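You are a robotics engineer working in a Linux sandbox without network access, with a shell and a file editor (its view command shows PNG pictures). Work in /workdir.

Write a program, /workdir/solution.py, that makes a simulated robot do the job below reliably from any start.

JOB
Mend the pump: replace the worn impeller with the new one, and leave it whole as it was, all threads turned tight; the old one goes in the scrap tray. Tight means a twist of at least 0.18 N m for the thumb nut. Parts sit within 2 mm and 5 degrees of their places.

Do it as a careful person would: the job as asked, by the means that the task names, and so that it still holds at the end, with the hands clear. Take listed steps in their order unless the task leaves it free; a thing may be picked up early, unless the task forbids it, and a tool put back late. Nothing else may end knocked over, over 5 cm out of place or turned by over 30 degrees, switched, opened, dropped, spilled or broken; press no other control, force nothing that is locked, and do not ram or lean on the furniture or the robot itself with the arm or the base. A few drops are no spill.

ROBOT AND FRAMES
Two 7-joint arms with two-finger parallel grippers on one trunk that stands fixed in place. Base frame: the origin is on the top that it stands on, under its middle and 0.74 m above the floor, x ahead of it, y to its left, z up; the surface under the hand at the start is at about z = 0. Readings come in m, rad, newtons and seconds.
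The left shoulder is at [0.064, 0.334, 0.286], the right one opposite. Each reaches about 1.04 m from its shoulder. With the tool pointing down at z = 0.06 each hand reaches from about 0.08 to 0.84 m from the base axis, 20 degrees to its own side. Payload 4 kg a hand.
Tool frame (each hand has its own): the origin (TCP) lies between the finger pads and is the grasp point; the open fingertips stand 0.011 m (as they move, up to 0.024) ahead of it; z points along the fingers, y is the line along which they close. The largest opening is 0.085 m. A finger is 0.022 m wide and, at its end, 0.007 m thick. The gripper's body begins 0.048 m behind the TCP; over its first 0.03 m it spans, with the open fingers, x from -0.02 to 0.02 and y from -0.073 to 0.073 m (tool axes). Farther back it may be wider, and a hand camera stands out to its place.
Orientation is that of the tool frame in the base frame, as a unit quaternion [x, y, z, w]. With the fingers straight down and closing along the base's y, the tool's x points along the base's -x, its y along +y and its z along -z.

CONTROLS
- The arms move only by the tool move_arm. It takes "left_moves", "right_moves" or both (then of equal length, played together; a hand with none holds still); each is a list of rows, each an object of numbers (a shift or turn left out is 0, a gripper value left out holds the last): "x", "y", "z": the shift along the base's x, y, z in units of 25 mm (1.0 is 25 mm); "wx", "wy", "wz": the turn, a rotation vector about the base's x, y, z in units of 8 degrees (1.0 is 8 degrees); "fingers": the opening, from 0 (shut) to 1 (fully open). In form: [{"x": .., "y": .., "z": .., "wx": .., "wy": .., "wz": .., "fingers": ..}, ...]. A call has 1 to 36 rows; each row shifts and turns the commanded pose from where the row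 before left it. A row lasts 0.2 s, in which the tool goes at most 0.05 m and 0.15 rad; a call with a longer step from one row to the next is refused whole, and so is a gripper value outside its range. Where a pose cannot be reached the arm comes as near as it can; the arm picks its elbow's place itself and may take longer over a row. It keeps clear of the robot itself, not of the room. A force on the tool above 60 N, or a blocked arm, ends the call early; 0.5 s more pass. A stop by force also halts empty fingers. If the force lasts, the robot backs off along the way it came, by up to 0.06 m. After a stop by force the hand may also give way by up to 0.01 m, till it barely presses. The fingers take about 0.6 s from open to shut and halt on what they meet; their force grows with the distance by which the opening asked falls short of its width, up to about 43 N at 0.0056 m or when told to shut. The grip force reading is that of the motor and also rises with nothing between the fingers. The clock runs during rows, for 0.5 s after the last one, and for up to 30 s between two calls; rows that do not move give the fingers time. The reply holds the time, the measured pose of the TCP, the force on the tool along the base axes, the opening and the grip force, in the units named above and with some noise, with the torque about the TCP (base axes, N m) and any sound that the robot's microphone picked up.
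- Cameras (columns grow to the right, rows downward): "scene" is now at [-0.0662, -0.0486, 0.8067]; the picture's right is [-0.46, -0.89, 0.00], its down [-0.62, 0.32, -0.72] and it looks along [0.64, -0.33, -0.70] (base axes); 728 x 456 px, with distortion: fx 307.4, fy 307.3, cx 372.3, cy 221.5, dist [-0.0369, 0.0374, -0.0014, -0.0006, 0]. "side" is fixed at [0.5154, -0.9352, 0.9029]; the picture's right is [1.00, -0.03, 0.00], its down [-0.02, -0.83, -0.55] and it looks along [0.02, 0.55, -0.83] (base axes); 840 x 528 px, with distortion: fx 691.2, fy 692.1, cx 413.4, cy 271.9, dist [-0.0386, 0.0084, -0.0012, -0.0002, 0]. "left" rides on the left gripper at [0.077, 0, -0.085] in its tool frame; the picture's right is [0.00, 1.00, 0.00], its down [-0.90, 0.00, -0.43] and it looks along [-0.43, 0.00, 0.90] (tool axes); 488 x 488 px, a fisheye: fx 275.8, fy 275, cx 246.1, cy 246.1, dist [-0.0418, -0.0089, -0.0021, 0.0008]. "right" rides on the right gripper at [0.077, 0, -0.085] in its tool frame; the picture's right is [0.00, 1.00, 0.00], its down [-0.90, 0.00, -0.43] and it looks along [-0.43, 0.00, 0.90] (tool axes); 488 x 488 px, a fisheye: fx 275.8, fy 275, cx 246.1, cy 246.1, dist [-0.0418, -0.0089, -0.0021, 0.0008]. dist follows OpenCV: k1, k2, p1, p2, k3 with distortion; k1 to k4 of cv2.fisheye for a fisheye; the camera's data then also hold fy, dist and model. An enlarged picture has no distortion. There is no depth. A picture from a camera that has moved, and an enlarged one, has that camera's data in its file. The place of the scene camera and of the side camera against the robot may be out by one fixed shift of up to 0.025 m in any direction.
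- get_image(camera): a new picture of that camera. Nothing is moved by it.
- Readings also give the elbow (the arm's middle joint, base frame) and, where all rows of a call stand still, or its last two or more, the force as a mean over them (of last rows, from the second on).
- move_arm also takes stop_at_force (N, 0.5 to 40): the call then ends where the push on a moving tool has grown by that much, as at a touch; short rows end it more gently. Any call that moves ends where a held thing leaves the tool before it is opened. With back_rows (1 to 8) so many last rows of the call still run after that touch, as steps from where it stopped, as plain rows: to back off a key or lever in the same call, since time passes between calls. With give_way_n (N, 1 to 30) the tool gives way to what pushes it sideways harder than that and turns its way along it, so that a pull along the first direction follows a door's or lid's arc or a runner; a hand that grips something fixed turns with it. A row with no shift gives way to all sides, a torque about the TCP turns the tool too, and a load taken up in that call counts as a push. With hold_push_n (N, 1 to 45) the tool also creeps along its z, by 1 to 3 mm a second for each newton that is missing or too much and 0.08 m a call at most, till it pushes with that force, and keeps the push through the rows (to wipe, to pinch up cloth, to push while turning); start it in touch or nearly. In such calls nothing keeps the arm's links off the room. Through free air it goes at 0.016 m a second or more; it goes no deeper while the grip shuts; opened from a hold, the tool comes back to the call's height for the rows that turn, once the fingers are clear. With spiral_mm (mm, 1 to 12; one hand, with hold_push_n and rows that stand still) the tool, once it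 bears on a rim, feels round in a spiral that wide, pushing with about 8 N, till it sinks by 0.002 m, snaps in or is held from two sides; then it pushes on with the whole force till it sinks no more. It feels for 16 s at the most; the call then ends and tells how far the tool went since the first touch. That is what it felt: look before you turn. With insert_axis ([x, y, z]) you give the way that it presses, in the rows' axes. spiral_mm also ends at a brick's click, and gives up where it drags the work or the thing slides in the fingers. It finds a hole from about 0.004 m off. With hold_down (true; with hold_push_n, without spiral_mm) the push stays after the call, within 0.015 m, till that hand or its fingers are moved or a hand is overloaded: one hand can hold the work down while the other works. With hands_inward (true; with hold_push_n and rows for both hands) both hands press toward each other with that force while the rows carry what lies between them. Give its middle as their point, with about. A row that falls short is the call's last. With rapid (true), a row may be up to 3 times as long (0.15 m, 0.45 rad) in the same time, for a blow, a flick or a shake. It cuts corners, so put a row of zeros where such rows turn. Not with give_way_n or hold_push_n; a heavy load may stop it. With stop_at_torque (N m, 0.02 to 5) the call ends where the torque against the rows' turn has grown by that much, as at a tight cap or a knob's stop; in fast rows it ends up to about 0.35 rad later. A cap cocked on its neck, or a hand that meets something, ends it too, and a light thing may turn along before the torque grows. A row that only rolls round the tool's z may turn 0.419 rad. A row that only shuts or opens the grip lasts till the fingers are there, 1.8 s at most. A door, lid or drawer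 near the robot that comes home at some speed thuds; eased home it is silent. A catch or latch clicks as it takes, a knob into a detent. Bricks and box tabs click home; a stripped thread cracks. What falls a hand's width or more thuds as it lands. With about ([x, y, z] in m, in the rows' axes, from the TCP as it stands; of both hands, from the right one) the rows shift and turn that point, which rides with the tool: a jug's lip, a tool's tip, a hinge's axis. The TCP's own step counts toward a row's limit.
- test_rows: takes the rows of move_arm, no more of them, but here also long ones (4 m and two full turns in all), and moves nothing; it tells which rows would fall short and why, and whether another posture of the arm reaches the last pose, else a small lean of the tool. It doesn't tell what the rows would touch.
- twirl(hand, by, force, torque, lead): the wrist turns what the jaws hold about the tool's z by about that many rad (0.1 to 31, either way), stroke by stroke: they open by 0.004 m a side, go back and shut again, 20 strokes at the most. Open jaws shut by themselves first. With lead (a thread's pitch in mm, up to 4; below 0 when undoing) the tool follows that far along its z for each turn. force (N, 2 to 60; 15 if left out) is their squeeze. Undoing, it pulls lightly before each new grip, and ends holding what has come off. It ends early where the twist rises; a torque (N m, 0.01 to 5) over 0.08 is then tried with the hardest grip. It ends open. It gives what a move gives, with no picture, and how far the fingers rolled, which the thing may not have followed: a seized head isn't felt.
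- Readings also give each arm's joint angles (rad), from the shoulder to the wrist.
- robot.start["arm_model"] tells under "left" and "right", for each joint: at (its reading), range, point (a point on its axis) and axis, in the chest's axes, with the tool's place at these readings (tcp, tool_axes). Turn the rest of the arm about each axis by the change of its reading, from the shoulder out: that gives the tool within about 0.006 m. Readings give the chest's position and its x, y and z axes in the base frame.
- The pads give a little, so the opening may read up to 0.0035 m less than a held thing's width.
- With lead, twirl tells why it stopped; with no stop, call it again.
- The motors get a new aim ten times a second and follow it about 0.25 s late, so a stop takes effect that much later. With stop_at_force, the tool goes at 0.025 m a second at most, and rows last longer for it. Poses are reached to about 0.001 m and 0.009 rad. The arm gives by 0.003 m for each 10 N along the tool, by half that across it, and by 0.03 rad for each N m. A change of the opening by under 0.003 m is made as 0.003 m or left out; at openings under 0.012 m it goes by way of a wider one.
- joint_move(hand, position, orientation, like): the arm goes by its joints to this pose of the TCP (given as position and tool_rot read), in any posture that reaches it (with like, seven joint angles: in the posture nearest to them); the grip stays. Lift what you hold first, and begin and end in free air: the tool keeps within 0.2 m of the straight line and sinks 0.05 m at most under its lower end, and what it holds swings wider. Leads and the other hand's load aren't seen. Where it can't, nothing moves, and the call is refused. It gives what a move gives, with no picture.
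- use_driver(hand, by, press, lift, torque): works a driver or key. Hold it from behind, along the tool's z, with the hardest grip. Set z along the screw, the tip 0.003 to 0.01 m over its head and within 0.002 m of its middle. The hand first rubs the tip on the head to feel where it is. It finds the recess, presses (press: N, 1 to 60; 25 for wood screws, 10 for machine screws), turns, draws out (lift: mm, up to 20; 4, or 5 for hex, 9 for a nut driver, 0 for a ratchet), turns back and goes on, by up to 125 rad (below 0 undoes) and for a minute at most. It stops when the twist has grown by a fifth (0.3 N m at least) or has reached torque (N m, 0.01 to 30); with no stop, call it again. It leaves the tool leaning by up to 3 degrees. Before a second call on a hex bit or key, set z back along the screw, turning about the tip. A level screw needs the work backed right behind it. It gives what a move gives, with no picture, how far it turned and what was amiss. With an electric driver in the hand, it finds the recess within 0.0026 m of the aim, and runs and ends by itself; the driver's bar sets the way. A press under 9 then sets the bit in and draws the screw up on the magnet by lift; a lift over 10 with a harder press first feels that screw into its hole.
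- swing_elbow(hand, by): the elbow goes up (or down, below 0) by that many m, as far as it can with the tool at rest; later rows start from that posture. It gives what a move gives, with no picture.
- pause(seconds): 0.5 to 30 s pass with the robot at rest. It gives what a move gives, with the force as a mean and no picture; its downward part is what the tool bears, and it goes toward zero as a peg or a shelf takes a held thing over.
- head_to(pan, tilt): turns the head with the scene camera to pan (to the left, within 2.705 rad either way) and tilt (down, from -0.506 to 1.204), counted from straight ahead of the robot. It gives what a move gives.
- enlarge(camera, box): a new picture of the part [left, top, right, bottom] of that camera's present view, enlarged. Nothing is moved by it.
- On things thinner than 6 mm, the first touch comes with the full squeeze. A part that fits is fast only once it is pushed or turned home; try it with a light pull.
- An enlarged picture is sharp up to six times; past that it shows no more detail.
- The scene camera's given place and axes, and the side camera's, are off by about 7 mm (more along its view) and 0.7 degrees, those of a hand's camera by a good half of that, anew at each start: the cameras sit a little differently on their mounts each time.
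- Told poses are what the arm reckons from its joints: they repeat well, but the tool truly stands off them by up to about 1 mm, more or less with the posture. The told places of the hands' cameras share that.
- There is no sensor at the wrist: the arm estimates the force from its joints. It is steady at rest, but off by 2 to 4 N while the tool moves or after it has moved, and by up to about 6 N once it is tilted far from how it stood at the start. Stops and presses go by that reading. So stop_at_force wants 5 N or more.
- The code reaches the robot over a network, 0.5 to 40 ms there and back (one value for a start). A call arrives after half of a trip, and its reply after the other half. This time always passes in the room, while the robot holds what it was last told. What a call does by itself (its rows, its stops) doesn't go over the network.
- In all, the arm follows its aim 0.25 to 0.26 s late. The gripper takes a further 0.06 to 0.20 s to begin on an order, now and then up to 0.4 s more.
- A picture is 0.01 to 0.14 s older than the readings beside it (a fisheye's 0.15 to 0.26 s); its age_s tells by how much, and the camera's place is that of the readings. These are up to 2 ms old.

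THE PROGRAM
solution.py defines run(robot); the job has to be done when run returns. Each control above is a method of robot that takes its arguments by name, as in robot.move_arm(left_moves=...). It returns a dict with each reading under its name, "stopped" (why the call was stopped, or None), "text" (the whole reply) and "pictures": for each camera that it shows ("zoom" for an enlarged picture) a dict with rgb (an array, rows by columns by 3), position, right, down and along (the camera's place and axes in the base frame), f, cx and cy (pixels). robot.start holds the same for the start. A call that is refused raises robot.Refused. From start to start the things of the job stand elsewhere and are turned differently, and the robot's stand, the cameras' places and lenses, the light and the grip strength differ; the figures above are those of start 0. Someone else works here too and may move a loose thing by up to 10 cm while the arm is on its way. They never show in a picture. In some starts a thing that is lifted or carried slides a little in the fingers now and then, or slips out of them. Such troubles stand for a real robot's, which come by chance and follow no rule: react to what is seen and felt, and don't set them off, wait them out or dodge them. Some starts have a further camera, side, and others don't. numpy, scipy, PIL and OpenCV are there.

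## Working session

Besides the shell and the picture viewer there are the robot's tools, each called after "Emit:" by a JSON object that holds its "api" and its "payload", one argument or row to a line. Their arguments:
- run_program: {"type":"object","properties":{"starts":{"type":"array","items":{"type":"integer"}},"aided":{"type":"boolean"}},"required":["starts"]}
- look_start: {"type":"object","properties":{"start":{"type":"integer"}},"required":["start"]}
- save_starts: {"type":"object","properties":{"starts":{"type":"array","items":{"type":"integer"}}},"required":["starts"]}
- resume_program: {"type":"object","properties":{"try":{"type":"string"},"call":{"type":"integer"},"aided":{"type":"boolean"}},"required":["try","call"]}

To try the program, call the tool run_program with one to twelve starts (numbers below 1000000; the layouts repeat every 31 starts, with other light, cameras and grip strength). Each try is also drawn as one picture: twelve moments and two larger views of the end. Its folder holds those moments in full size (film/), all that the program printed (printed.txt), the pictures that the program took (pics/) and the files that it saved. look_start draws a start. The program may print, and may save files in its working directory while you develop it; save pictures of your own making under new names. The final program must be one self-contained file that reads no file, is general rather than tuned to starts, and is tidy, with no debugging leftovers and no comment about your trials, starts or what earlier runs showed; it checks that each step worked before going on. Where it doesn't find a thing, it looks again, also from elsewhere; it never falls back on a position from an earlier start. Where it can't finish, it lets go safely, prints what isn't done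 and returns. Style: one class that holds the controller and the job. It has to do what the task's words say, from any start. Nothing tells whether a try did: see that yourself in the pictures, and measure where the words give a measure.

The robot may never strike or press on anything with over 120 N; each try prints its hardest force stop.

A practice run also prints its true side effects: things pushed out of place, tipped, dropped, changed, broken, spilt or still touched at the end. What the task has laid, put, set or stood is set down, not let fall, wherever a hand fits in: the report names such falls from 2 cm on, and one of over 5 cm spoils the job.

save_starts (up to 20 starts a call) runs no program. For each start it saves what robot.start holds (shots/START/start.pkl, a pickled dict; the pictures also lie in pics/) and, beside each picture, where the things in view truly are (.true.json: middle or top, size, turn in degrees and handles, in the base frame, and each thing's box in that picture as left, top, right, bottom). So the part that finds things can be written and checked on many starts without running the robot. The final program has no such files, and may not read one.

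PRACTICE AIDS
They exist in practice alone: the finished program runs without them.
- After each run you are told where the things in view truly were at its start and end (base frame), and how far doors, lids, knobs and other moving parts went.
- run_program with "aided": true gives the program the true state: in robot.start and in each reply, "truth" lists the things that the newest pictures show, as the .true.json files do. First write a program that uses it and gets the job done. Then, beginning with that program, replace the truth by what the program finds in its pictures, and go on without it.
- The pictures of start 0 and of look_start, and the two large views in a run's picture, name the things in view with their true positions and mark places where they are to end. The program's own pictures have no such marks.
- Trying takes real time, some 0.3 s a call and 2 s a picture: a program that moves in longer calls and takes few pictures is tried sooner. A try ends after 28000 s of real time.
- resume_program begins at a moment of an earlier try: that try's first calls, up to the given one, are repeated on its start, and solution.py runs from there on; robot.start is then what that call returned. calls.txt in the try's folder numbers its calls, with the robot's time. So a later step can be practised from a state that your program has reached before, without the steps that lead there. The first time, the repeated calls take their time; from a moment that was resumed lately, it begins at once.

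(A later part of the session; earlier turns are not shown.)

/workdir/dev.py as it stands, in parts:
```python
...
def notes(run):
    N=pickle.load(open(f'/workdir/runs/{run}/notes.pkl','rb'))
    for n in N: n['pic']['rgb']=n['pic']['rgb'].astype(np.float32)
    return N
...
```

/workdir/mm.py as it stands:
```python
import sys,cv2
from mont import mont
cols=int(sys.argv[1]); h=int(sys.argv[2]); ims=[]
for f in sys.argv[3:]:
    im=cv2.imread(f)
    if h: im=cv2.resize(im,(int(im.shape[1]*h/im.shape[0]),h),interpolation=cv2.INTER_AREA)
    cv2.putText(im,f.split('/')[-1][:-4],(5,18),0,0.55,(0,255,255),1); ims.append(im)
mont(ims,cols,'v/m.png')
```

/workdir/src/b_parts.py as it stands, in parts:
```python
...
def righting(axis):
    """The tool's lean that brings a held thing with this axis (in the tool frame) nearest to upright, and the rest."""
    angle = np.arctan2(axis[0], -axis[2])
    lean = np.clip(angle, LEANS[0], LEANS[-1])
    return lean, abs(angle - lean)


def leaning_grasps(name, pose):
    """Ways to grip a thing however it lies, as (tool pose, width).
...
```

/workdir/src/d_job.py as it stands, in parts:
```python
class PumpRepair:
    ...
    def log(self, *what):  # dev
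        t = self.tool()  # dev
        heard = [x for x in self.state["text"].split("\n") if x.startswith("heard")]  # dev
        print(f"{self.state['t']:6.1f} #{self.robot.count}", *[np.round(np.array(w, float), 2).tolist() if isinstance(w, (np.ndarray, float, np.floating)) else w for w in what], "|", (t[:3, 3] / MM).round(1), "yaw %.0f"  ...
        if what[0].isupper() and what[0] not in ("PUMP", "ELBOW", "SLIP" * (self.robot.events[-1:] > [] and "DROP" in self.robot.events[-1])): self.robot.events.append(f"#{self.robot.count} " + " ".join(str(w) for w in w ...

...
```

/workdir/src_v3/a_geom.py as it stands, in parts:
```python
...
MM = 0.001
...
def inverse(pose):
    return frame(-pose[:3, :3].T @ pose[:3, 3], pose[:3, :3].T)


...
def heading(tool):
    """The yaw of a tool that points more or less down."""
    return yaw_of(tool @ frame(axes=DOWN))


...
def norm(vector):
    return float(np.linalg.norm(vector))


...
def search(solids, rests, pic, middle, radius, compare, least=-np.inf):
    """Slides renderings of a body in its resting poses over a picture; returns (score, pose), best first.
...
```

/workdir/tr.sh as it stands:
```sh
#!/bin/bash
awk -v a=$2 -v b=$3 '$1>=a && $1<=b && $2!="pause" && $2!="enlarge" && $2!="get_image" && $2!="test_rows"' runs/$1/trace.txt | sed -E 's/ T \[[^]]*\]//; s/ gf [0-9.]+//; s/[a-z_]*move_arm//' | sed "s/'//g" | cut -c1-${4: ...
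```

Emit:
{"api": "run_program", "payload": {
  "starts": [9,12,13,15,16,17,18,19,20,2],
  "aided": true
}}

```text
start 9: the program ran to its end; ended at 972 s after 701 calls; force stops 0; side effects: none; picture: runs/032_start9/film.png
truly, at the start (base frame, m): pump gasket middle [0.523, -0.453, 0.074], turned -45.0 degrees; pump housing middle [0.534, -0.442, 0.107], turned -45.0 degrees; new impeller middle [0.426, -0.345, 0.013], turned 101.0 degrees; thumb nut middle [0.478, -0.427, 0.116], turned -45.0 degrees; thumb nut middle [0.549, -0.498, 0.116], turned -45.0 degrees; scrap tray top [0.693, -0.58, 0.004], turned -62.0 degrees
truly, at the end (base frame, m): pump gasket middle [0.523, -0.453, 0.074], turned -45.0 degrees; pump housing middle [0.535, -0.442, 0.107], turned -45.0 degrees; new impeller middle [0.523, -0.453, 0.093], turned -169.0 degrees; thumb nut middle [0.478, -0.427, 0.116], turned 158.0 degrees; thumb nut middle [0.549, -0.498, 0.116], turned 73.0 degrees; worn impeller middle [0.676, -0.566, 0.017], turned -45.0 degrees; scrap tray top [0.693, -0.58, 0.004], turned -62.0 degrees; scrap tray middle [0.693, -0.58, 0.013], turned -62.0 degrees; pump leaflet middle [0.751, -0.244, 0.133], turned -50.0 degrees
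#325 DROP new impeller; #329 FIND new impeller; #377 FIND housing; #398 DROP housing; #446 DROP first nut

start 12: the program ran to its end; ended at 685 s after 499 calls; force stops 0; side effects: none; picture: runs/032_start12/film.png
truly, at the start (base frame, m): pump gasket middle [0.558, -0.418, 0.074], turned -45.0 degrees; pump housing middle [0.569, -0.406, 0.107], turned -45.0 degrees; new impeller middle [0.533, -0.564, 0.013], turned -157.0 degrees; thumb nut middle [0.513, -0.392, 0.116], turned -45.0 degrees; thumb nut middle [0.584, -0.462, 0.116], turned -45.0 degrees; scrap tray top [0.687, -0.546, 0.004], turned -53.0 degrees; pump leaflet middle [0.746, -0.247, 0.133], turned -55.0 degrees
truly, at the end (base frame, m): pump gasket middle [0.558, -0.418, 0.074], turned -45.0 degrees; pump housing middle [0.57, -0.407, 0.107], turned -45.0 degrees; new impeller middle [0.558, -0.418, 0.093], turned 149.0 degrees; thumb nut middle [0.507, -0.385, 0.031], turned -135.0 degrees; thumb nut middle [0.393, -0.379, 0.007], turned 112.0 degrees; worn impeller middle [0.671, -0.536, 0.017], turned -40.0 degrees; scrap tray top [0.687, -0.546, 0.004], turned -53.0 degrees; pump leaflet middle [0.746, -0.247, 0.133], turned -55.0 degrees; scrap tray middle [0.687, -0.546, 0.013], turned -53.0 degrees
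Stopped: the first nut lies where the fingers cannot get at it. Not done: screw on the first nut, screw on the second nut, tighten the first nut, tighten the second nut
#292 DROP worn impeller; #337 DROP new impeller; #341 FIND new impeller; #355 LEANING new impeller; #387 LEANING new impeller; #490 DROP first nut

start 13: the program ran to its end; ended at 589 s after 407 calls; force stops 0; side effects: none; picture: runs/032_start13/film.png
truly, at the start (base frame, m): pump gasket middle [0.593, -0.453, 0.074], turned -45.0 degrees; pump housing middle [0.605, -0.442, 0.107], turned -45.0 degrees; new impeller middle [0.441, -0.42, 0.013], turned 101.0 degrees; thumb nut middle [0.549, -0.427, 0.116], turned -45.0 degrees; thumb nut middle [0.619, -0.498, 0.116], turned -45.0 degrees; scrap tray top [0.765, -0.586, 0.004], turned -70.0 degrees
truly, at the end (base frame, m): pump gasket middle [0.593, -0.453, 0.074], turned -45.0 degrees; pump housing middle [0.468, -0.302, 0.032], turned -78.0 degrees; new impeller middle [0.441, -0.42, 0.013], turned 101.0 degrees; thumb nut middle [0.489, -0.341, 0.007], turned -62.0 degrees; thumb nut middle [0.645, -0.617, 0.007], turned -60.0 degrees; worn impeller middle [0.358, -0.382, 0.013], turned -146.0 degrees; scrap tray top [0.765, -0.586, 0.004], turned -70.0 degrees; pump leaflet middle [0.72, -0.23, 0.133], turned -42.0 degrees; scrap tray middle [0.765, -0.586, 0.013], turned -70.0 degrees
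Stopped: the arm does not get where it has to go. Not done: scrap the worn impeller, fit the new impeller, put back the housing, screw on the first nut, screw on the second nut, tighten the first nut, tighten the second nut
#260 DROP housing; #287 DROP worn impeller; #291 FIND worn impeller; #308 LEANING worn impeller; #315 MISSED worn impeller; #325 LEANING worn impeller; #332 MISSED worn impeller; #342 LEANING worn impeller; #349 MISSED worn impeller; #359 LEANING worn impeller; #366 MISSED worn impeller; #376 LEANING worn impeller; #387 SHORT; #389 SHORT; #398 SLID worn impeller

start 15: the program ran to its end; ended at 535 s after 356 calls; force stops 0; side effects: pump worn was dropped, not set down; picture: runs/032_start15/film.png
truly, at the start (base frame, m): pump gasket middle [0.593, -0.453, 0.074], turned -45.0 degrees; pump housing middle [0.605, -0.442, 0.107], turned -45.0 degrees; new impeller middle [0.423, -0.447, 0.013], turned 152.0 degrees; thumb nut middle [0.549, -0.427, 0.116], turned -45.0 degrees; thumb nut middle [0.619, -0.498, 0.116], turned -45.0 degrees; scrap tray top [0.769, -0.596, 0.004], turned -69.0 degrees; pump leaflet middle [0.763, -0.295, 0.133], turned -44.0 degrees
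truly, at the end (base frame, m): pump gasket middle [0.593, -0.453, 0.074], turned -45.0 degrees; pump housing middle [0.394, -0.331, 0.032], turned -49.0 degrees; new impeller middle [0.423, -0.447, 0.013], turned 152.0 degrees; thumb nut middle [0.477, -0.353, 0.007], turned 109.0 degrees; thumb nut middle [0.659, -0.605, 0.007], turned -64.0 degrees; worn impeller middle [0.854, -0.535, 0.013], turned 102.0 degrees; scrap tray top [0.769, -0.597, 0.004], turned -70.0 degrees; scrap tray middle [0.769, -0.597, 0.013], turned -70.0 degrees; pump leaflet middle [0.763, -0.295, 0.133], turned -44.0 degrees; address label middle [1.035, -0.725, 0.075], turned -45.0 degrees; label feeder middle [1.054, -0.707, 0.038], turned -45.0 degrees; descaler box middle [0.883, -0.878, 0.021], turned 48.0 degrees; dryer sheet box middle [1.014, -0.853, 0.018], turned -42.0 degrees
Stopped: the worn impeller lies where the fingers cannot get at it. Not done: scrap the worn impeller, fit the new impeller, put back the housing, screw on the first nut, screw on the second nut, tighten the first nut, tighten the second nut
#230 DROP second nut; #286 DROP housing; #296 LEANING housing; #339 DROP worn impeller; #343 FIND worn impeller

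start 16: the program ran to its end; ended at 594 s after 423 calls; force stops 0; side effects: none; picture: runs/032_start16/film.png
truly, at the start (base frame, m): pump gasket middle [0.523, -0.453, 0.074], turned -45.0 degrees; pump housing middle [0.534, -0.442, 0.107], turned -45.0 degrees; new impeller middle [0.559, -0.35, 0.013], turned 58.0 degrees; thumb nut middle [0.478, -0.427, 0.116], turned -45.0 degrees; thumb nut middle [0.549, -0.498, 0.116], turned -45.0 degrees; scrap tray top [0.705, -0.565, 0.004], turned -33.0 degrees; pump leaflet middle [0.672, -0.199, 0.133], turned -58.0 degrees
truly, at the end (base frame, m): pump gasket middle [0.523, -0.453, 0.074], turned -45.0 degrees; pump housing middle [0.459, -0.243, 0.032], turned -80.0 degrees; new impeller middle [0.523, -0.453, 0.093], turned 88.0 degrees; thumb nut middle [0.407, -0.353, 0.007], turned -62.0 degrees; thumb nut middle [0.575, -0.618, 0.007], turned -68.0 degrees; worn impeller middle [0.679, -0.564, 0.017], turned 116.0 degrees; scrap tray top [0.705, -0.565, 0.004], turned -33.0 degrees; pump leaflet middle [0.672, -0.199, 0.133], turned -58.0 degrees
Stopped: the arm does not get where it has to go. Not done: put back the housing, screw on the first nut, screw on the second nut, tighten the first nut, tighten the second nut
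#281 DROP worn impeller; #291 LEANING worn impeller; #299 MISSED worn impeller; #309 LEANING worn impeller; #384 DROP housing; #402 SHORT; #404 SHORT; #409 SHORT; #414 SLID housing

start 17: the program ran to its end; ended at 1874 s after 918 calls; force stops 0; side effects: none; picture: runs/032_start17/film.png
truly, at the start (base frame, m): pump gasket middle [0.558, -0.418, 0.074], turned -45.0 degrees; pump housing middle [0.569, -0.406, 0.107], turned -45.0 degrees; new impeller middle [0.416, -0.405, 0.013], turned 67.0 degrees; thumb nut middle [0.513, -0.392, 0.116], turned -45.0 degrees; thumb nut middle [0.584, -0.462, 0.116], turned -45.0 degrees; scrap tray top [0.729, -0.574, 0.004], turned -60.0 degrees; pump leaflet middle [0.714, -0.197, 0.133], turned -45.0 degrees
truly, at the end (base frame, m): pump gasket middle [0.558, -0.418, 0.074], turned -45.0 degrees; pump housing middle [0.477, -0.186, 0.022], turned 26.0 degrees; new impeller middle [0.558, -0.418, 0.093], turned 67.0 degrees; thumb nut middle [0.443, -0.318, 0.007], turned -69.0 degrees; thumb nut middle [0.631, -0.654, 0.013], turned -3.0 degrees; scrap tray top [0.729, -0.574, 0.004], turned -60.0 degrees; pump leaflet middle [0.715, -0.196, 0.133], turned -45.0 degrees
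Stopped: the housing could not be picked up. Not done: put back the housing, screw on the first nut, screw on the second nut, tighten the first nut, tighten the second nut
#230 DROP second nut; #234 FIND second nut; #293 DROP worn impeller; #305 LEANING worn impeller; #380 DROP housing; #384 FIND housing; #398 LEANING housing; #423 FIND housing; #441 LEANING housing; #465 FIND housing; #482 LEANING housing; #506 FIND housing; #523 LEANING housing; #547 FIND housing; #564 LEANING housing; #588 FIND housing; #605 LEANING housing; #629 FIND housing; #646 LEANING housing; #670 FIND housing; #687 LEANING housing; #711 FIND housing; #728 LEANING housing; #752 FIND housing; #797 LEANING housing; #821 FIND housing; #838 LEANING housing; #862 FIND housing; #893 LEANING housing

start 18: the program ran to its end; ended at 1007 s after 708 calls; force stops 0; side effects: none; picture: runs/032_start18/film.png
truly, at the start (base frame, m): pump gasket middle [0.558, -0.489, 0.074], turned -45.0 degrees; pump housing middle [0.569, -0.477, 0.107], turned -45.0 degrees; new impeller middle [0.623, -0.388, 0.013], turned 108.0 degrees; thumb nut middle [0.513, -0.462, 0.116], turned -45.0 degrees; thumb nut middle [0.584, -0.533, 0.116], turned -45.0 degrees; scrap tray top [0.755, -0.511, 0.004], turned -40.0 degrees; pump leaflet middle [0.798, -0.291, 0.133], turned -41.0 degrees
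truly, at the end (base frame, m): pump gasket middle [0.558, -0.489, 0.074], turned -45.0 degrees; pump housing middle [0.57, -0.478, 0.107], turned -45.0 degrees; new impeller middle [0.558, -0.489, 0.093], turned 107.0 degrees; thumb nut middle [0.513, -0.462, 0.116], turned -97.0 degrees; thumb nut middle [0.584, -0.533, 0.116], turned 74.0 degrees; worn impeller middle [0.736, -0.501, 0.017], turned -41.0 degrees; scrap tray top [0.755, -0.511, 0.004], turned -40.0 degrees; scrap tray middle [0.755, -0.511, 0.013], turned -40.0 degrees; pump leaflet middle [0.799, -0.291, 0.133], turned -42.0 degrees
#262 DROP housing; #266 FIND housing; #292 DROP worn impeller; #370 LEANING housing; #409 DROP housing; #458 DROP first nut

start 19: the program ran to its end; ended at 904 s after 669 calls; force stops 0; side effects: none; picture: runs/032_start19/film.png
truly, at the start (base frame, m): pump gasket middle [0.558, -0.418, 0.074], turned -45.0 degrees; pump housing middle [0.569, -0.406, 0.107], turned -45.0 degrees; new impeller middle [0.453, -0.474, 0.013], turned 72.0 degrees; thumb nut middle [0.513, -0.392, 0.116], turned -45.0 degrees; thumb nut middle [0.584, -0.462, 0.116], turned -45.0 degrees; scrap tray top [0.711, -0.548, 0.004], turned -25.0 degrees; pump leaflet middle [0.829, -0.296, 0.133], turned -42.0 degrees
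truly, at the end (base frame, m): pump gasket middle [0.558, -0.418, 0.074], turned -45.0 degrees; pump housing middle [0.569, -0.406, 0.107], turned -45.0 degrees; new impeller middle [0.558, -0.418, 0.093], turned 72.0 degrees; thumb nut middle [0.513, -0.392, 0.116], turned 155.0 degrees; thumb nut middle [0.584, -0.462, 0.116], turned 80.0 degrees; worn impeller middle [0.685, -0.549, 0.017], turned 179.0 degrees; scrap tray top [0.711, -0.548, 0.004], turned -25.0 degrees; scrap tray middle [0.711, -0.548, 0.013], turned -25.0 degrees; pump leaflet middle [0.829, -0.296, 0.133], turned -42.0 degrees
#139 DROP first nut; #274 DROP housing; #299 DROP worn impeller; #303 FIND worn impeller; #317 LEANING worn impeller

start 20: the program ran to its end; ended at 647 s after 343 calls; force stops 0; side effects: pump nut1 on the floor; picture: runs/032_start20/film.png
truly, at the start (base frame, m): pump gasket middle [0.558, -0.418, 0.074], turned -45.0 degrees; pump housing middle [0.569, -0.406, 0.107], turned -45.0 degrees; new impeller middle [0.43, -0.472, 0.013], turned -157.0 degrees; thumb nut middle [0.513, -0.392, 0.116], turned -45.0 degrees; thumb nut middle [0.584, -0.462, 0.116], turned -45.0 degrees; scrap tray top [0.63, -0.59, 0.004], turned -53.0 degrees; scrap tray middle [0.63, -0.59, 0.013], turned -53.0 degrees; pump leaflet middle [0.746, -0.304, 0.133], turned -47.0 degrees
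truly, at the end (base frame, m): pump gasket middle [0.558, -0.418, 0.074], turned -45.0 degrees; pump housing middle [0.569, -0.406, 0.107], turned -45.0 degrees; new impeller middle [0.43, -0.472, 0.013], turned -157.0 degrees; thumb nut middle [0.441, -0.318, 0.007], turned -68.0 degrees; thumb nut middle [0.851, -0.111, -0.727], turned 52.0 degrees; worn impeller middle [0.558, -0.418, 0.093], turned -45.0 degrees; scrap tray top [0.63, -0.59, 0.004], turned -53.0 degrees; scrap tray middle [0.63, -0.59, 0.013], turned -53.0 degrees; pump leaflet middle [0.746, -0.304, 0.133], turned -47.0 degrees
Stopped: the second nut is not to be found. Not done: take off the second nut, take off the housing, scrap the worn impeller, fit the new impeller, put back the housing, screw on the first nut, screw on the second nut, tighten the first nut, tighten the second nut
#231 DROP second nut; #235 FIND second nut

start 2: the program ran to its end; ended at 912 s after 669 calls; force stops 0; side effects: none; picture: runs/032_start2/film.png
truly, at the start (base frame, m): pump gasket middle [0.524, 0.523, 0.074], turned 45.0 degrees; pump housing middle [0.512, 0.534, 0.107], turned 45.0 degrees; new impeller middle [0.412, 0.385, 0.013], turned -32.0 degrees; thumb nut middle [0.498, 0.478, 0.116], turned 45.0 degrees; thumb nut middle [0.568, 0.549, 0.116], turned 45.0 degrees; scrap tray top [0.652, 0.659, 0.004], turned 37.0 degrees; pump leaflet middle [0.288, 0.644, 0.133], turned 49.0 degrees; scrap tray middle [0.652, 0.659, 0.013], turned 37.0 degrees
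truly, at the end (base frame, m): pump gasket middle [0.524, 0.523, 0.074], turned 45.0 degrees; pump housing middle [0.513, 0.534, 0.107], turned 45.0 degrees; new impeller middle [0.524, 0.523, 0.093], turned -32.0 degrees; thumb nut middle [0.498, 0.478, 0.116], turned -1.0 degrees; thumb nut middle [0.568, 0.549, 0.116], turned -131.0 degrees; worn impeller middle [0.628, 0.659, 0.017], turned 57.0 degrees; scrap tray top [0.652, 0.659, 0.004], turned 37.0 degrees; scrap tray middle [0.652, 0.659, 0.013], turned 37.0 degrees; pump leaflet middle [0.288, 0.644, 0.133], turned 49.0 degrees
#127 DROP first nut; #131 FIND first nut; #390 LEANING first nut; #543 DROP second nut
```

```bash
cd /workdir && cat > lg2.sh <<'EOF'
#!/bin/bash
awk -v a=$2 -v b=$3 '{n=substr($2,2)+0} $2~/^#/ && n>=a && n<=b' runs/$1/log.txt | grep -v " pull \| light \| press \| followed" | sed -E 's/^ *[0-9.]+ //; s/ F \[[^]]*\]//; s/\[([0-9.]+, ){3,}[0-9.]+\]/[..]/; s/  +/ /g' | cut -c1-${4:-200}
EOF
chmod +x lg2.sh; ./lg2.sh 032_start13 287 410
```

```text
#287 DROP worn impeller | [ 593.9 -452.7 184.6] yaw 45 w 14.1 j7 -1.566 el [ 0.37 -0.24 0.55] 
#287 . | [ 749.4 -564.4 183.9] yaw 45 w 0.0 j7 -1.707 el [ 0.44 -0.36 0.47] the held thing left the tool
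#287 SLIP worn impeller [[196.8 33.1 144.7] tilt 12.0 yaw -0.2] | [ 749.4 -564.4 183.9] yaw 45 w 0.0 j7 -1.707 el [ 0.44 -0.36 0.47] the held thing left the tool
#291 sight worn impeller [[195.2 30.7 4. ] tilt 0.0 yaw 3.9] 0.0 [0.0, 0.0] | [ 749.2 -564.8 213.6] yaw 45 w 24.9 j7 -1.74 el [ 0.43 -0.37 0.48] 
#291 FIND worn impeller | [ 749.2 -564.8 213.6] yaw 45 w 24.9 j7 -1.74 el [ 0.43 -0.37 0.48] 
#295 find worn impeller 0.82 [[114.8 4.6 20.7] tilt 127.0 yaw -155.2] | [ 756.2 -567.8 270.2] yaw 45 w 85.2 j7 -1.714 el [ 0.41 -0.35 0.51] 
#297 sight worn impeller [[113.4 7.3 20.5] tilt 128.3 yaw -163.3] 0.81 [..] | [ 756.2 -567.8 270.2] yaw 45 w 85.2 j7 -1.714 el [ 0.41 -0.35 0.51] 
#299 sight second nut [[152.6 -79.5 0.2] tilt 0.0 yaw -0.1] 0.86 [0.86] | [ 756.2 -567.9 270.2] yaw 45 w 85.2 j7 -1.714 el [ 0.41 -0.35 0.51] 
#299 grasp worn impeller 8 4.0 | [ 756.2 -567.9 270.2] yaw 45 w 85.2 j7 -1.714 el [ 0.41 -0.35 0.51] 
#301 ELBOW | [ 756.6 -567.9 270.2] yaw 45 w 85.2 j7 -1.873 el [ 0.38 -0.4 0.55] 
#306 sight worn impeller [[113.1 7.6 20.2] tilt 128.5 yaw -162.7] 0.91 [..] | [ 689.1 -524. 152.9] yaw 45 w 85.2 j7 -1.88 el [ 0.41 -0.39 0.51] 
#307 test [177.61, 0.0] every row is in reach | [ 689.1 -524. 152.9] yaw 45 w 85.2 j7 -1.88 el [ 0.41 -0.39 0.51] 
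#308 LEANING worn impeller 0.04 0.0 3.0 26028 | [ 689.1 -524. 152.9] yaw 45 w 85.2 j7 -1.88 el [ 0.41 -0.39 0.51] 
#315 MISSED worn impeller | [ 682.3 -527.1 32.1] yaw 178 w 52.5 j7 -0.105 el [ 0.38 -0.55 0.44] 
#316 grasp worn impeller 8 4.0 | [ 680.3 -525.1 64.9] yaw 178 w 52.5 j7 -0.089 el [ 0.38 -0.55 0.45] 
#323 sight worn impeller [[113.2 7.9 20.2] tilt 128.6 yaw -162.9] 0.93 [..] | [ 687.7 -522.9 152. ] yaw 46 w 85.2 j7 -1.737 el [ 0.43 -0.35 0.49] 
#324 test [177.53, 0.0] every row is in reach | [ 687.7 -522.9 152. ] yaw 46 w 85.2 j7 -1.737 el [ 0.43 -0.35 0.49] 
#325 LEANING worn impeller 0.04 0.0 3.0 26028 | [ 687.7 -522.9 152. ] yaw 46 w 85.2 j7 -1.737 el [ 0.43 -0.35 0.49] 
#332 MISSED worn impeller | [ 682.3 -527.2 32.3] yaw 178 w 52.5 j7 -0.099 el [ 0.38 -0.55 0.44] 
#333 grasp worn impeller 8 4.0 | [ 681.9 -526.3 64.3] yaw 178 w 52.5 j7 -0.086 el [ 0.38 -0.55 0.46] 
#340 sight worn impeller [[113.1 7.7 20.1] tilt 128.7 yaw -162.8] 0.92 [..] | [ 689.4 -524.1 151.9] yaw 45 w 85.2 j7 -1.747 el [ 0.43 -0.35 0.49] 
#341 test [177.54, 0.0] every row is in reach | [ 689.4 -524.1 151.9] yaw 45 w 85.2 j7 -1.747 el [ 0.43 -0.35 0.49] 
#342 LEANING worn impeller 0.04 0.0 3.0 26028 | [ 689.4 -524.1 151.9] yaw 45 w 85.2 j7 -1.747 el [ 0.43 -0.35 0.49] 
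#349 MISSED worn impeller | [ 682.9 -526.7 31.5] yaw 177 w 51.9 j7 -0.103 el [ 0.38 -0.55 0.44] 
#350 grasp worn impeller 8 4.0 | [ 681.2 -526. 64.2] yaw 178 w 52.5 j7 -0.084 el [ 0.38 -0.55 0.46] 
#357 sight worn impeller [[113. 7.8 20.5] tilt 128.6 yaw -162.8] 0.92 [..] | [ 688.6 -523. 152.1] yaw 45 w 85.2 j7 -1.738 el [ 0.43 -0.35 0.49] 
#358 test [177.55, 0.0] every row is in reach | [ 688.6 -523. 152.1] yaw 45 w 85.2 j7 -1.738 el [ 0.43 -0.35 0.49] 
#359 LEANING worn impeller 0.04 0.0 3.0 26028 | [ 688.6 -523. 152.1] yaw 45 w 85.2 j7 -1.738 el [ 0.43 -0.35 0.49] 
#366 MISSED worn impeller | [ 681.3 -525.2 38.6] yaw 178 w 52.5 j7 -0.087 el [ 0.38 -0.55 0.45] stopped in row 3 (right hand): the force on the tool changed by as much as 
#367 grasp worn impeller 8 4.0 | [ 681.7 -524.6 75. ] yaw 177 w 52.5 j7 -0.077 el [ 0.38 -0.54 0.46] 
#374 sight worn impeller [[113.4 7.8 20. ] tilt 128.5 yaw -163.0] 0.92 [..] | [ 688.3 -524. 152.1] yaw 45 w 85.2 j7 -1.738 el [ 0.43 -0.35 0.49] 
#375 test [177.45, 0.0] every row is in reach | [ 688.3 -524. 152.1] yaw 45 w 85.2 j7 -1.738 el [ 0.43 -0.35 0.49] 
#376 LEANING worn impeller 0.04 0.0 3.0 26028 | [ 688.3 -524. 152.1] yaw 45 w 85.2 j7 -1.738 el [ 0.43 -0.35 0.49] 
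#383 grip worn impeller | [ 680.9 -526. 34. ] yaw 177 w 38.7 j7 -0.098 el [ 0.38 -0.55 0.45] 
#387 SHORT [79.4, -29.15, -0.22] [-0.2, 0.76, 0.01] | [ 694.9 -531.5 177.7] yaw 15 w 38.7 j7 -2.522 el [ 0.45 -0.42 0.42] 
#388 ELBOW | [ 694.8 -531.3 177.9] yaw 15 w 38.7 j7 -2.541 el [ 0.44 -0.43 0.42] 
#389 SHORT [78.3, -28.75, -0.82] [-0.2, 0.76, 0.0] | [ 696. -531.9 178.3] yaw 15 w 38.7 j7 -2.564 el [ 0.45 -0.44 0.41] 
#390 ELBOW | [ 696. -531.9 178.4] yaw 15 w 38.7 j7 -2.564 el [ 0.45 -0.44 0.41] 
#391 test [-44.83, 54.0] every row is in reach | [ 696. -531.9 178.4] yaw 15 w 38.7 j7 -2.564 el [ 0.45 -0.44 0.41] 
#398 SLID worn impeller | [ 373.5 -403.7 118.3] yaw -45 w 38.7 j7 2.171 el [ 0.27 -0.67 0.42] 
#398 held worn impeller [-1.38, 0.0, 13.69] -> [-7.68, -2.64, 25.77] [50.44, -5.42] 0.52 | [ 373.5 -403.7 118.3] yaw -45 w 38.7 j7 2.171 el [ 0.27 -0.67 0.42] 
#400 under 111 0 | [ 373.5 -403.7 118.3] yaw -45 w 38.7 j7 2.171 el [ 0.27 -0.67 0.42] 
#402 touch [-0.39, 0.62, -10.95] | [ 379.7 -404.4 28.4] yaw -45 w 38.7 j7 2.231 el [ 0.29 -0.67 0.36] 
#406 sight worn impeller [[-207.3 -112.5 20.6] tilt 131.3 yaw -18.1] 0.89 [..] | [ 405.6 -430.8 55.6] yaw -45 w 51.3 j7 2.272 el [ 0.3 -0.67 0.36] 
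```

```bash
cd /workdir && ./lg2.sh 032_start16 384 430; echo; ./lg2.sh 032_start17 380 470
```

```text
#384 DROP housing | [ 441.8 -245.3 79.7] yaw 15 w 28.1 j7 -2.747 el [ 0.26 -0.23 0.64] 
#384 . | [ 441.6 -245.4 184.2] yaw 15 w 0.0 j7 -2.868 el [ 0.19 -0.25 0.68] the held thing left the tool
#384 SLIP housing [[-203.6 91. 124.1] tilt 0.4 yaw -29.9] | [ 441.6 -245.4 184.2] yaw 15 w 0.0 j7 -2.868 el [ 0.19 -0.25 0.68] the held thing left the tool
#388 sight housing [[-180.5 130.9 -0.1] tilt 0.1 yaw -33.3] 0.88 [..] | [ 441.7 -245.1 213.5] yaw 15 w 38.9 j7 -2.899 el [ 0.17 -0.26 0.68] 
#388 grasp housing 0 70.3 | [ 441.7 -245.1 213.5] yaw 15 w 38.9 j7 -2.899 el [ 0.17 -0.26 0.68] 
#394 sight housing [[-180.4 131.1 -0.1] tilt 0.1 yaw -33.3] 0.92 [0.92] | [ 486.9 -233.3 104.4] yaw 12 w 42.0 j7 -2.819 el [ 0.27 -0.21 0.63] 
#398 grip housing | [ 487.4 -233.5 59.2] yaw 12 w 28.1 j7 -2.789 el [ 0.29 -0.21 0.61] 
#402 SHORT [-2.52, -0.33, -5.1] [-0.0, -0.01, -0.01] | [ 525.3 -453. 199.4] yaw 46 w 28.1 j7 -1.885 el [ 0.27 -0.33 0.65] 
#403 ELBOW | [ 525.3 -453. 199.4] yaw 46 w 28.1 j7 -1.885 el [ 0.27 -0.33 0.65] 
#404 SHORT [-2.42, -0.53, -4.5] [0.0, 0.02, -0.0] | [ 525.2 -452.8 198.8] yaw 46 w 28.1 j7 -1.887 el [ 0.27 -0.33 0.65] 
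#405 ELBOW | [ 525.3 -452.9 198.8] yaw 46 w 28.1 j7 -1.887 el [ 0.27 -0.33 0.65] 
#406 test [15.14, 0.64] every row is in reach | [ 525.3 -452.9 198.8] yaw 46 w 28.1 j7 -1.887 el [ 0.27 -0.33 0.65] 
#409 SHORT [4.82, 0.9, 10.17] [-0.01, -0.02, 0.01] | [ 438. -246.3 191. ] yaw 15 w 28.1 j7 -2.876 el [ 0.19 -0.25 0.68] 
#410 ELBOW | [ 438.2 -245.3 190.3] yaw 15 w 28.1 j7 -2.878 el [ 0.19 -0.25 0.68] 
#414 SLID housing | [ 442.3 -246.3 149.5] yaw 15 w 28.1 j7 -2.831 el [ 0.21 -0.24 0.67] 
#414 held housing [-0.49, -0.0, 59.26] -> [-0.33, -0.16, 78.15] [-1.24, 0.09] 0.86 | [ 442.3 -246.3 149.5] yaw 15 w 28.1 j7 -2.831 el [ 0.21 -0.24 0.67] 
#416 under 457 0 | [ 442.3 -246.3 149.5] yaw 15 w 28.1 j7 -2.831 el [ 0.21 -0.24 0.67] 
#418 touch [0.2, -0.47, -0.07] | [ 440.9 -246.4 78.1] yaw 15 w 28.1 j7 -2.723 el [ 0.25 -0.23 0.64] stopped in row 13 (right hand): the force on the tool changed by as much as
#422 sight housing [[-202.4 90.8 0.1] tilt 0.0 yaw -35.1] 0.91 [0.91] | [ 439.6 -246.8 123.3] yaw 15 w 38.9 j7 -2.784 el [ 0.22 -0.24 0.66] 

#380 DROP housing | [ 452.9 -209.2 199.8] yaw 15 w 28.1 j7 -2.939 el [ 0.19 -0.23 0.67] 
#380 . | [ 557. -418.3 199.4] yaw 45 w 0.0 j7 -1.955 el [ 0.29 -0.31 0.64] the held thing left the tool
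#380 SLIP housing [[ -0.2 -0. 140.3] tilt 0.1 yaw 0.1] | [ 557. -418.3 199.4] yaw 45 w 0.0 j7 -1.955 el [ 0.29 -0.31 0.64] the held thing left the tool
#384 sight housing [[-76.8 105.6 64.3] tilt 102.5 yaw -37.0] 0.3 [0.0, 0.3] | [ 556.7 -417.9 229.5] yaw 45 w 38.9 j7 -1.969 el [ 0.28 -0.31 0.64] 
#384 FIND housing | [ 556.7 -417.9 229.5] yaw 45 w 38.9 j7 -1.969 el [ 0.28 -0.31 0.64] 
#388 find housing 0.57 [[-85.7 107.2 64. ] tilt 180.0 yaw -166.9] | [ 557.5 -417.6 270.3] yaw 45 w 85.1 j7 -1.988 el [ 0.27 -0.31 0.65] 
#390 sight housing [[-91.4 98.1 50.6] tilt 128.1 yaw -61.6] 0.74 [..] | [ 557.5 -417.6 270.3] yaw 45 w 85.1 j7 -1.988 el [ 0.27 -0.31 0.65] 
#390 grasp housing 7 14.39 | [ 557.5 -417.6 270.3] yaw 45 w 85.1 j7 -1.988 el [ 0.27 -0.31 0.65] 
#396 sight housing [[-91.8 98.6 50.5] tilt 128.5 yaw -60.5] 0.79 [..] | [ 584. -269.4 212.9] yaw 45 w 85.1 j7 -2.276 el [ 0.29 -0.25 0.63] 
#397 test [-145.54, 9.0] every row is in reach | [ 584. -269.4 212.9] yaw 45 w 85.1 j7 -2.276 el [ 0.29 -0.25 0.63] 
#398 LEANING housing 0.06 9.0 12.0 8424 | [ 584. -269.4 212.9] yaw 45 w 85.1 j7 -2.276 el [ 0.29 -0.25 0.63] 
#402 ELBOW | [ 564.1 -281.5 175. ] yaw -146 w 85.1 j7 0.52 el [ 0.27 -0.35 0.65] 
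#406 grip housing | [ 572.5 -276.7 51.8] yaw -145 w 56.9 j7 0.506 el [ 0.34 -0.35 0.6 ] 
#408 test [-105.08, 54.0] every row is in reach | [ 571.9 -277.1 70.5] yaw -145 w 56.9 j7 0.51 el [ 0.33 -0.35 0.61] 
#415 held housing [-11.59, 0.0, -0.51] -> [-12.04, 0.45, -1.16] [38.65, -0.52] 0.92 | [ 447.5 -232.7 144. ] yaw -105 w 56.9 j7 1.66 el [ 0.2 -0.67 0.5 ] 
#417 under 239 0 | [ 447.6 -232.8 144. ] yaw -105 w 56.9 j7 1.66 el [ 0.2 -0.67 0.5 ] 
#419 touch [-0.14, 0.53, -0.67] | [ 447.4 -232.1 54.9] yaw -105 w 56.9 j7 1.744 el [ 0.24 -0.69 0.42] stopped in row 13 (right hand): the force on the tool changed by as much as
#423 sight housing [[-239.4 89.8 50.8] tilt 120.9 yaw -154.4] 0.36 [..] | [ 437.5 -268. 80.9] yaw -105 w 69.7 j7 1.747 el [ 0.19 -0.7 0.44] 
#423 FIND housing | [ 437.5 -268. 80.9] yaw -105 w 69.7 j7 1.747 el [ 0.19 -0.7 0.44] 
#425 ELBOW | [ 437.5 -267.8 175.1] yaw -105 w 69.7 j7 2.559 el [ 0.23 -0.5 0.64] 
#431 find housing 0.68 [[-217.4 67.3 50.8] tilt 128.0 yaw -34.9] | [ 453.6 -210.1 270.6] yaw 45 w 85.1 j7 -2.234 el [ 0.15 -0.18 0.67] 
#433 sight housing [[-216.6 70.6 50.6] tilt 128.4 yaw -31.3] 0.88 [..] | [ 453.6 -210.1 270.6] yaw 45 w 85.1 j7 -2.234 el [ 0.15 -0.18 0.67] 
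#433 grasp housing 0 31.19 | [ 453.6 -210.1 270.6] yaw 45 w 85.1 j7 -2.234 el [ 0.15 -0.18 0.67] 
#439 sight housing [[-216.7 70.9 50.6] tilt 128.5 yaw -31.5] 0.83 [..] | [ 466. -192. 212.5] yaw 45 w 85.1 j7 -2.189 el [ 0.18 -0.15 0.65] 
#440 test [-116.62, 9.0] every row is in reach | [ 466. -192. 212.5] yaw 45 w 85.1 j7 -2.189 el [ 0.18 -0.15 0.65] 
#441 LEANING housing 0.06 9.0 12.0 8424 | [ 466. -192. 212.5] yaw 45 w 85.1 j7 -2.189 el [ 0.18 -0.15 0.65] 
#445 ELBOW | [ 455.4 -213.4 175.1] yaw -116 w 85.1 j7 0.817 el [ 0.21 -0.35 0.68] 
#449 grip housing | [ 459.8 -203.8 52. ] yaw -116 w 56.9 j7 0.731 el [ 0.3 -0.34 0.63] 
#451 test [-105.08, 54.0] every row is in reach | [ 459.4 -204.3 71.3] yaw -117 w 56.9 j7 0.742 el [ 0.29 -0.34 0.64] 
#457 held housing [-11.5, -0.0, -0.3] -> [-12.07, 0.5, -0.38] [39.22, -0.09] 0.91 | [ 446.5 -233.9 144.3] yaw -105 w 56.9 j7 2.009 el [ 0.21 -0.63 0.54] 
#459 under 237 0 | [ 446.5 -233.9 144.3] yaw -105 w 56.9 j7 2.009 el [ 0.21 -0.63 0.54] 
#461 touch [-0.82, -0.1, -0.92] | [ 446.3 -233.2 54.4] yaw -105 w 56.9 j7 2.112 el [ 0.25 -0.67 0.44] stopped in row 14 (right hand): the force on the tool changed by as much as
#465 sight housing [[-223.4 93.1 0.1] tilt 0.0 yaw -101.0] 0.37 [..] | [ 437.1 -268.7 80.9] yaw -105 w 69.7 j7 2.093 el [ 0.21 -0.67 0.48] 
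#465 FIND housing | [ 437.1 -268.7 80.9] yaw -105 w 69.7 j7 2.093 el [ 0.21 -0.67 0.48] 
```

```bash
cd /workdir && python3 - <<'EOF'
import re,glob,numpy as np
for f in sorted(glob.glob('runs/02[3-9]_*/log.txt')+glob.glob('runs/03*/log.txt')):
    lean=False
    for l in open(f):
        if 'LEANING' in l: lean=True
        if ' sight ' in l: lean=False
        m=re.search(r'#(\d+) held ([a-z ]+) (\[.*?\]) -> (\[.*?\]) (\[.*?\]) ([0-9.]+)',l)
        if m:
            a,b=np.array(eval(m[3])),np.array(eval(m[4]))
            if not lean and (np.linalg.norm(a-b)>2.5 or np.abs(eval(m[5])).max()>4): print(f[5:-8],m[1],m[2],(b-a).round(1),m[5],m[6])
EOF
./tr.sh 032_start16 398 410
```

```text
026_start7 133 first nut [-0.7 -0.  -3.6] [-0.14, 0.02] 0.94
027_start12 241 second nut [-3.1  0.4  0.3] [0.12, 0.08] 0.96
027_start4 225 second nut [-3.   0.2 -1.2] [0.19, 0.13] 0.91
030_start4 409 housing [ 0.1 -0.  -0.1] [5.52, -0.66] 0.85
031_start0 374 housing [-1.3  0.6 19.8] [-0.43, -0.17] 0.91
031_start12 314 worn impeller [ 0.5  1.5 -0.7] [-57.2, 0.42] 0.61
032_start16 326 worn impeller [ 3.6 -0.7 -3.1] [-22.38, 0.58] 0.71
032_start16 414 housing [ 0.2 -0.2 18.9] [-1.24, 0.09] 0.86
032_start19 334 worn impeller [-0.4 -0.4  0.6] [-8.41, 0.08] 0.86
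398  1 {fingers: 0.0} t 564.5 [0.4874, -0.2335, 0.0592] F [-0.1, 0.6, 0.5] w 0.0281 q [0.487, 0.67, 0.4, 1.868, -0.391, 0.691, -2.789] [] 
399  2 {z: 0.4} t 565.4 [0.4872, -0.2326, 0.0792] F [-0.5, -0.9, -0.7] w 0.0281 q [0.506, 0.63, 0.422, 1.859, -0.37, 0.738, -2.808] [] 
400  7 {z: 0.69} t 567.3 [0.4874, -0.2334, 0.2007] F [-0.9, -1.9, -0.5] w 0.0281 q [0.585, 0.44, 0.524, 1.707, -0.248, 1.066, -2.911] [] 
401  12 {x: 0.12, y: -0.73, wy: 0.01, wz: 0.35} t 570.2 [0.523, -0.4536, 0.2006] F [1.5, 0.3, 0.5] w 0.0281 q [0.021, 0.522, 0.431, 1.553, -0.218, 1.127, -1.89] [] 
402  1 {z: -0.27} t 570.9 [0.5253, -0.453, 0.1994] F [1.1, 0.7, 11.5] w 0.0281 q [0.019, 0.529, 0.428, 1.546, -0.222, 1.129, -1.885] [] 
403 swing_elbow 0  t 571.7 [0.5253, -0.453, 0.1994] F [1.3, 0.5, 11.2] w 0.0281 q [0.019, 0.529, 0.428, 1.546, -0.223, 1.129, -1.885] [] 
404  1 {x: -0.1, y: -0.01, z: -0.2, wx: -0.03, wy: -0.06, wz: -0.06} t 572.4 [0.5252, -0.4528, 0.1988] F [3.0, 1.8, 16.2] w 0.0281 q [0.024, 0.513, 0.429, 1.574, -0.225, 1.093, -1.887] [] 
405 swing_elbow 0  t 573.2 [0.5253, -0.4529, 0.1988] F [3.5, 1.6, 16.1] w 0.0281 q [0.023, 0.513, 0.429, 1.574, -0.227, 1.093, -1.887] [] 
408  1 {z: 0.09} t 574.0 [0.5253, -0.4528, 0.1987] F [4.3, 0.8, 10.7] w 0.0281 q [0.024, 0.513, 0.429, 1.576, -0.227, 1.091, -1.888] [] 
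409  12 {x: -0.27, y: 0.69, wy: 0.01, wz: -0.32} t 577.0 [0.438, -0.2463, 0.191] F [-0.8, -2.4, -1.0] w 0.0281 q [0.586, 0.354, 0.504, 1.868, -0.211, 0.997, -2.876] [] 
410 swing_elbow 0  t 577.8 [0.4382, -0.2453, 0.1903] F [-1.8, -0.6, -1.5] w 0.0281 q [0.59, 0.358, 0.504, 1.868, -0.209, 0.995, -2.878] [] 
```

```bash
cd /workdir && cat > t20.py <<'EOF'
from dev import *
N=notes('032_start17')
n=[x for x in N if x['n']==439][0]
pose=n['best'][0]
G=leaning_grasps('housing',pose)
print(len(G))
seen=set()
for i,(g,w) in enumerate(G):
    ax=pose[:3,2]@g[:3,:3]; la,rest=righting(ax)
    key=(round(np.degrees(np.arcsin(g[2,0]))),round(np.degrees(heading(g))),w)
    if key in seen: continue
    seen.add(key); print(i,key,'lean after %.0f rest %.0f askew %.2f'%(np.degrees(la),np.degrees(rest),ax[1]),((inverse(g)@pose)[:3,3]/MM).round(0))
EOF
python3 t20.py | head -40; python3 mm.py 3 420 runs/032_start17/f0439.jpg runs/032_start17/f0457.jpg runs/032_start17/f0465.jpg
```

```text
112
0 (-36, -117, np.float64(0.028)) lean after 54 rest 39 askew -0.00 [-51.   0.   9.]
2 (54, 63, np.float64(0.028)) lean after -36 rest 39 askew -0.00 [49.  0. 24.]
8 (54, 63, np.float64(0.058)) lean after -36 rest 39 askew -0.00 [16. -0. 12.]
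10 (-36, -117, np.float64(0.058)) lean after 54 rest 39 askew -0.00 [-16.   0.   8.]
16 (45, 63, np.float64(0.028)) lean after -36 rest 48 askew -0.00 [51. -0. 18.]
20 (-27, -117, np.float64(0.058)) lean after 54 rest 48 askew -0.00 [-17.   0.   5.]
22 (45, 63, np.float64(0.058)) lean after -36 rest 48 askew -0.00 [15. -0.  7.]
28 (-27, -117, np.float64(0.028)) lean after 54 rest 48 askew -0.00 [-57.   0.   5.]
32 (36, 63, np.float64(0.028)) lean after -36 rest 57 askew -0.00 [51.  0. 12.]
36 (-18, -117, np.float64(0.058)) lean after 54 rest 57 askew -0.00 [-16.  -0.   1.]
37 (36, 63, np.float64(0.058)) lean after -36 rest 57 askew -0.00 [16. -0.  6.]
44 (-9, -117, np.float64(0.058)) lean after 54 rest 66 askew -0.00 [-13.   0.  -0.]
48 (27, 63, np.float64(0.058)) lean after -36 rest 66 askew -0.00 [17.  0.  2.]
52 (27, 63, np.float64(0.028)) lean after -36 rest 66 askew -0.00 [57.  0.  2.]
56 (0, -117, np.float64(0.058)) lean after 54 rest 75 askew -0.00 [-14.  -0.  -3.]
58 (18, 63, np.float64(0.058)) lean after -36 rest 75 askew -0.00 [16. -0. -0.]
64 (9, 63, np.float64(0.058)) lean after -36 rest 84 askew -0.00 [17. -0. -1.]
65 (9, -117, np.float64(0.058)) lean after 54 rest 84 askew -0.00 [-13.   0.  -6.]
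72 (0, 63, np.float64(0.058)) lean after -36 rest 93 askew -0.00 [12. -0. -1.]
76 (18, -117, np.float64(0.058)) lean after 54 rest 93 askew -0.00 [-11.   0.  -8.]
80 (-9, 63, np.float64(0.058)) lean after -36 rest 102 askew -0.00 [13. -0. -6.]
81 (27, -117, np.float64(0.058)) lean after 54 rest 102 askew -0.00 [ -7.   0. -11.]
88 (-18, 63, np.float64(0.058)) lean after -36 rest 111 askew -0.00 [11. -0. -9.]
91 (36, -117, np.float64(0.058)) lean after 54 rest 111 askew -0.00 [ -5.   0. -11.]
96 (-27, 63, np.float64(0.058)) lean after -36 rest 120 askew -0.00 [  7.  -0. -11.]
100 (45, -117, np.float64(0.058)) lean after 54 rest 120 askew -0.00 [ -2.   0. -12.]
104 (-36, 63, np.float64(0.058)) lean after -36 rest 129 askew -0.00 [  5.   0. -11.]
108 (54, -117, np.float64(0.058)) lean after -36 rest 141 askew -0.00 [  1.   0. -11.]
```

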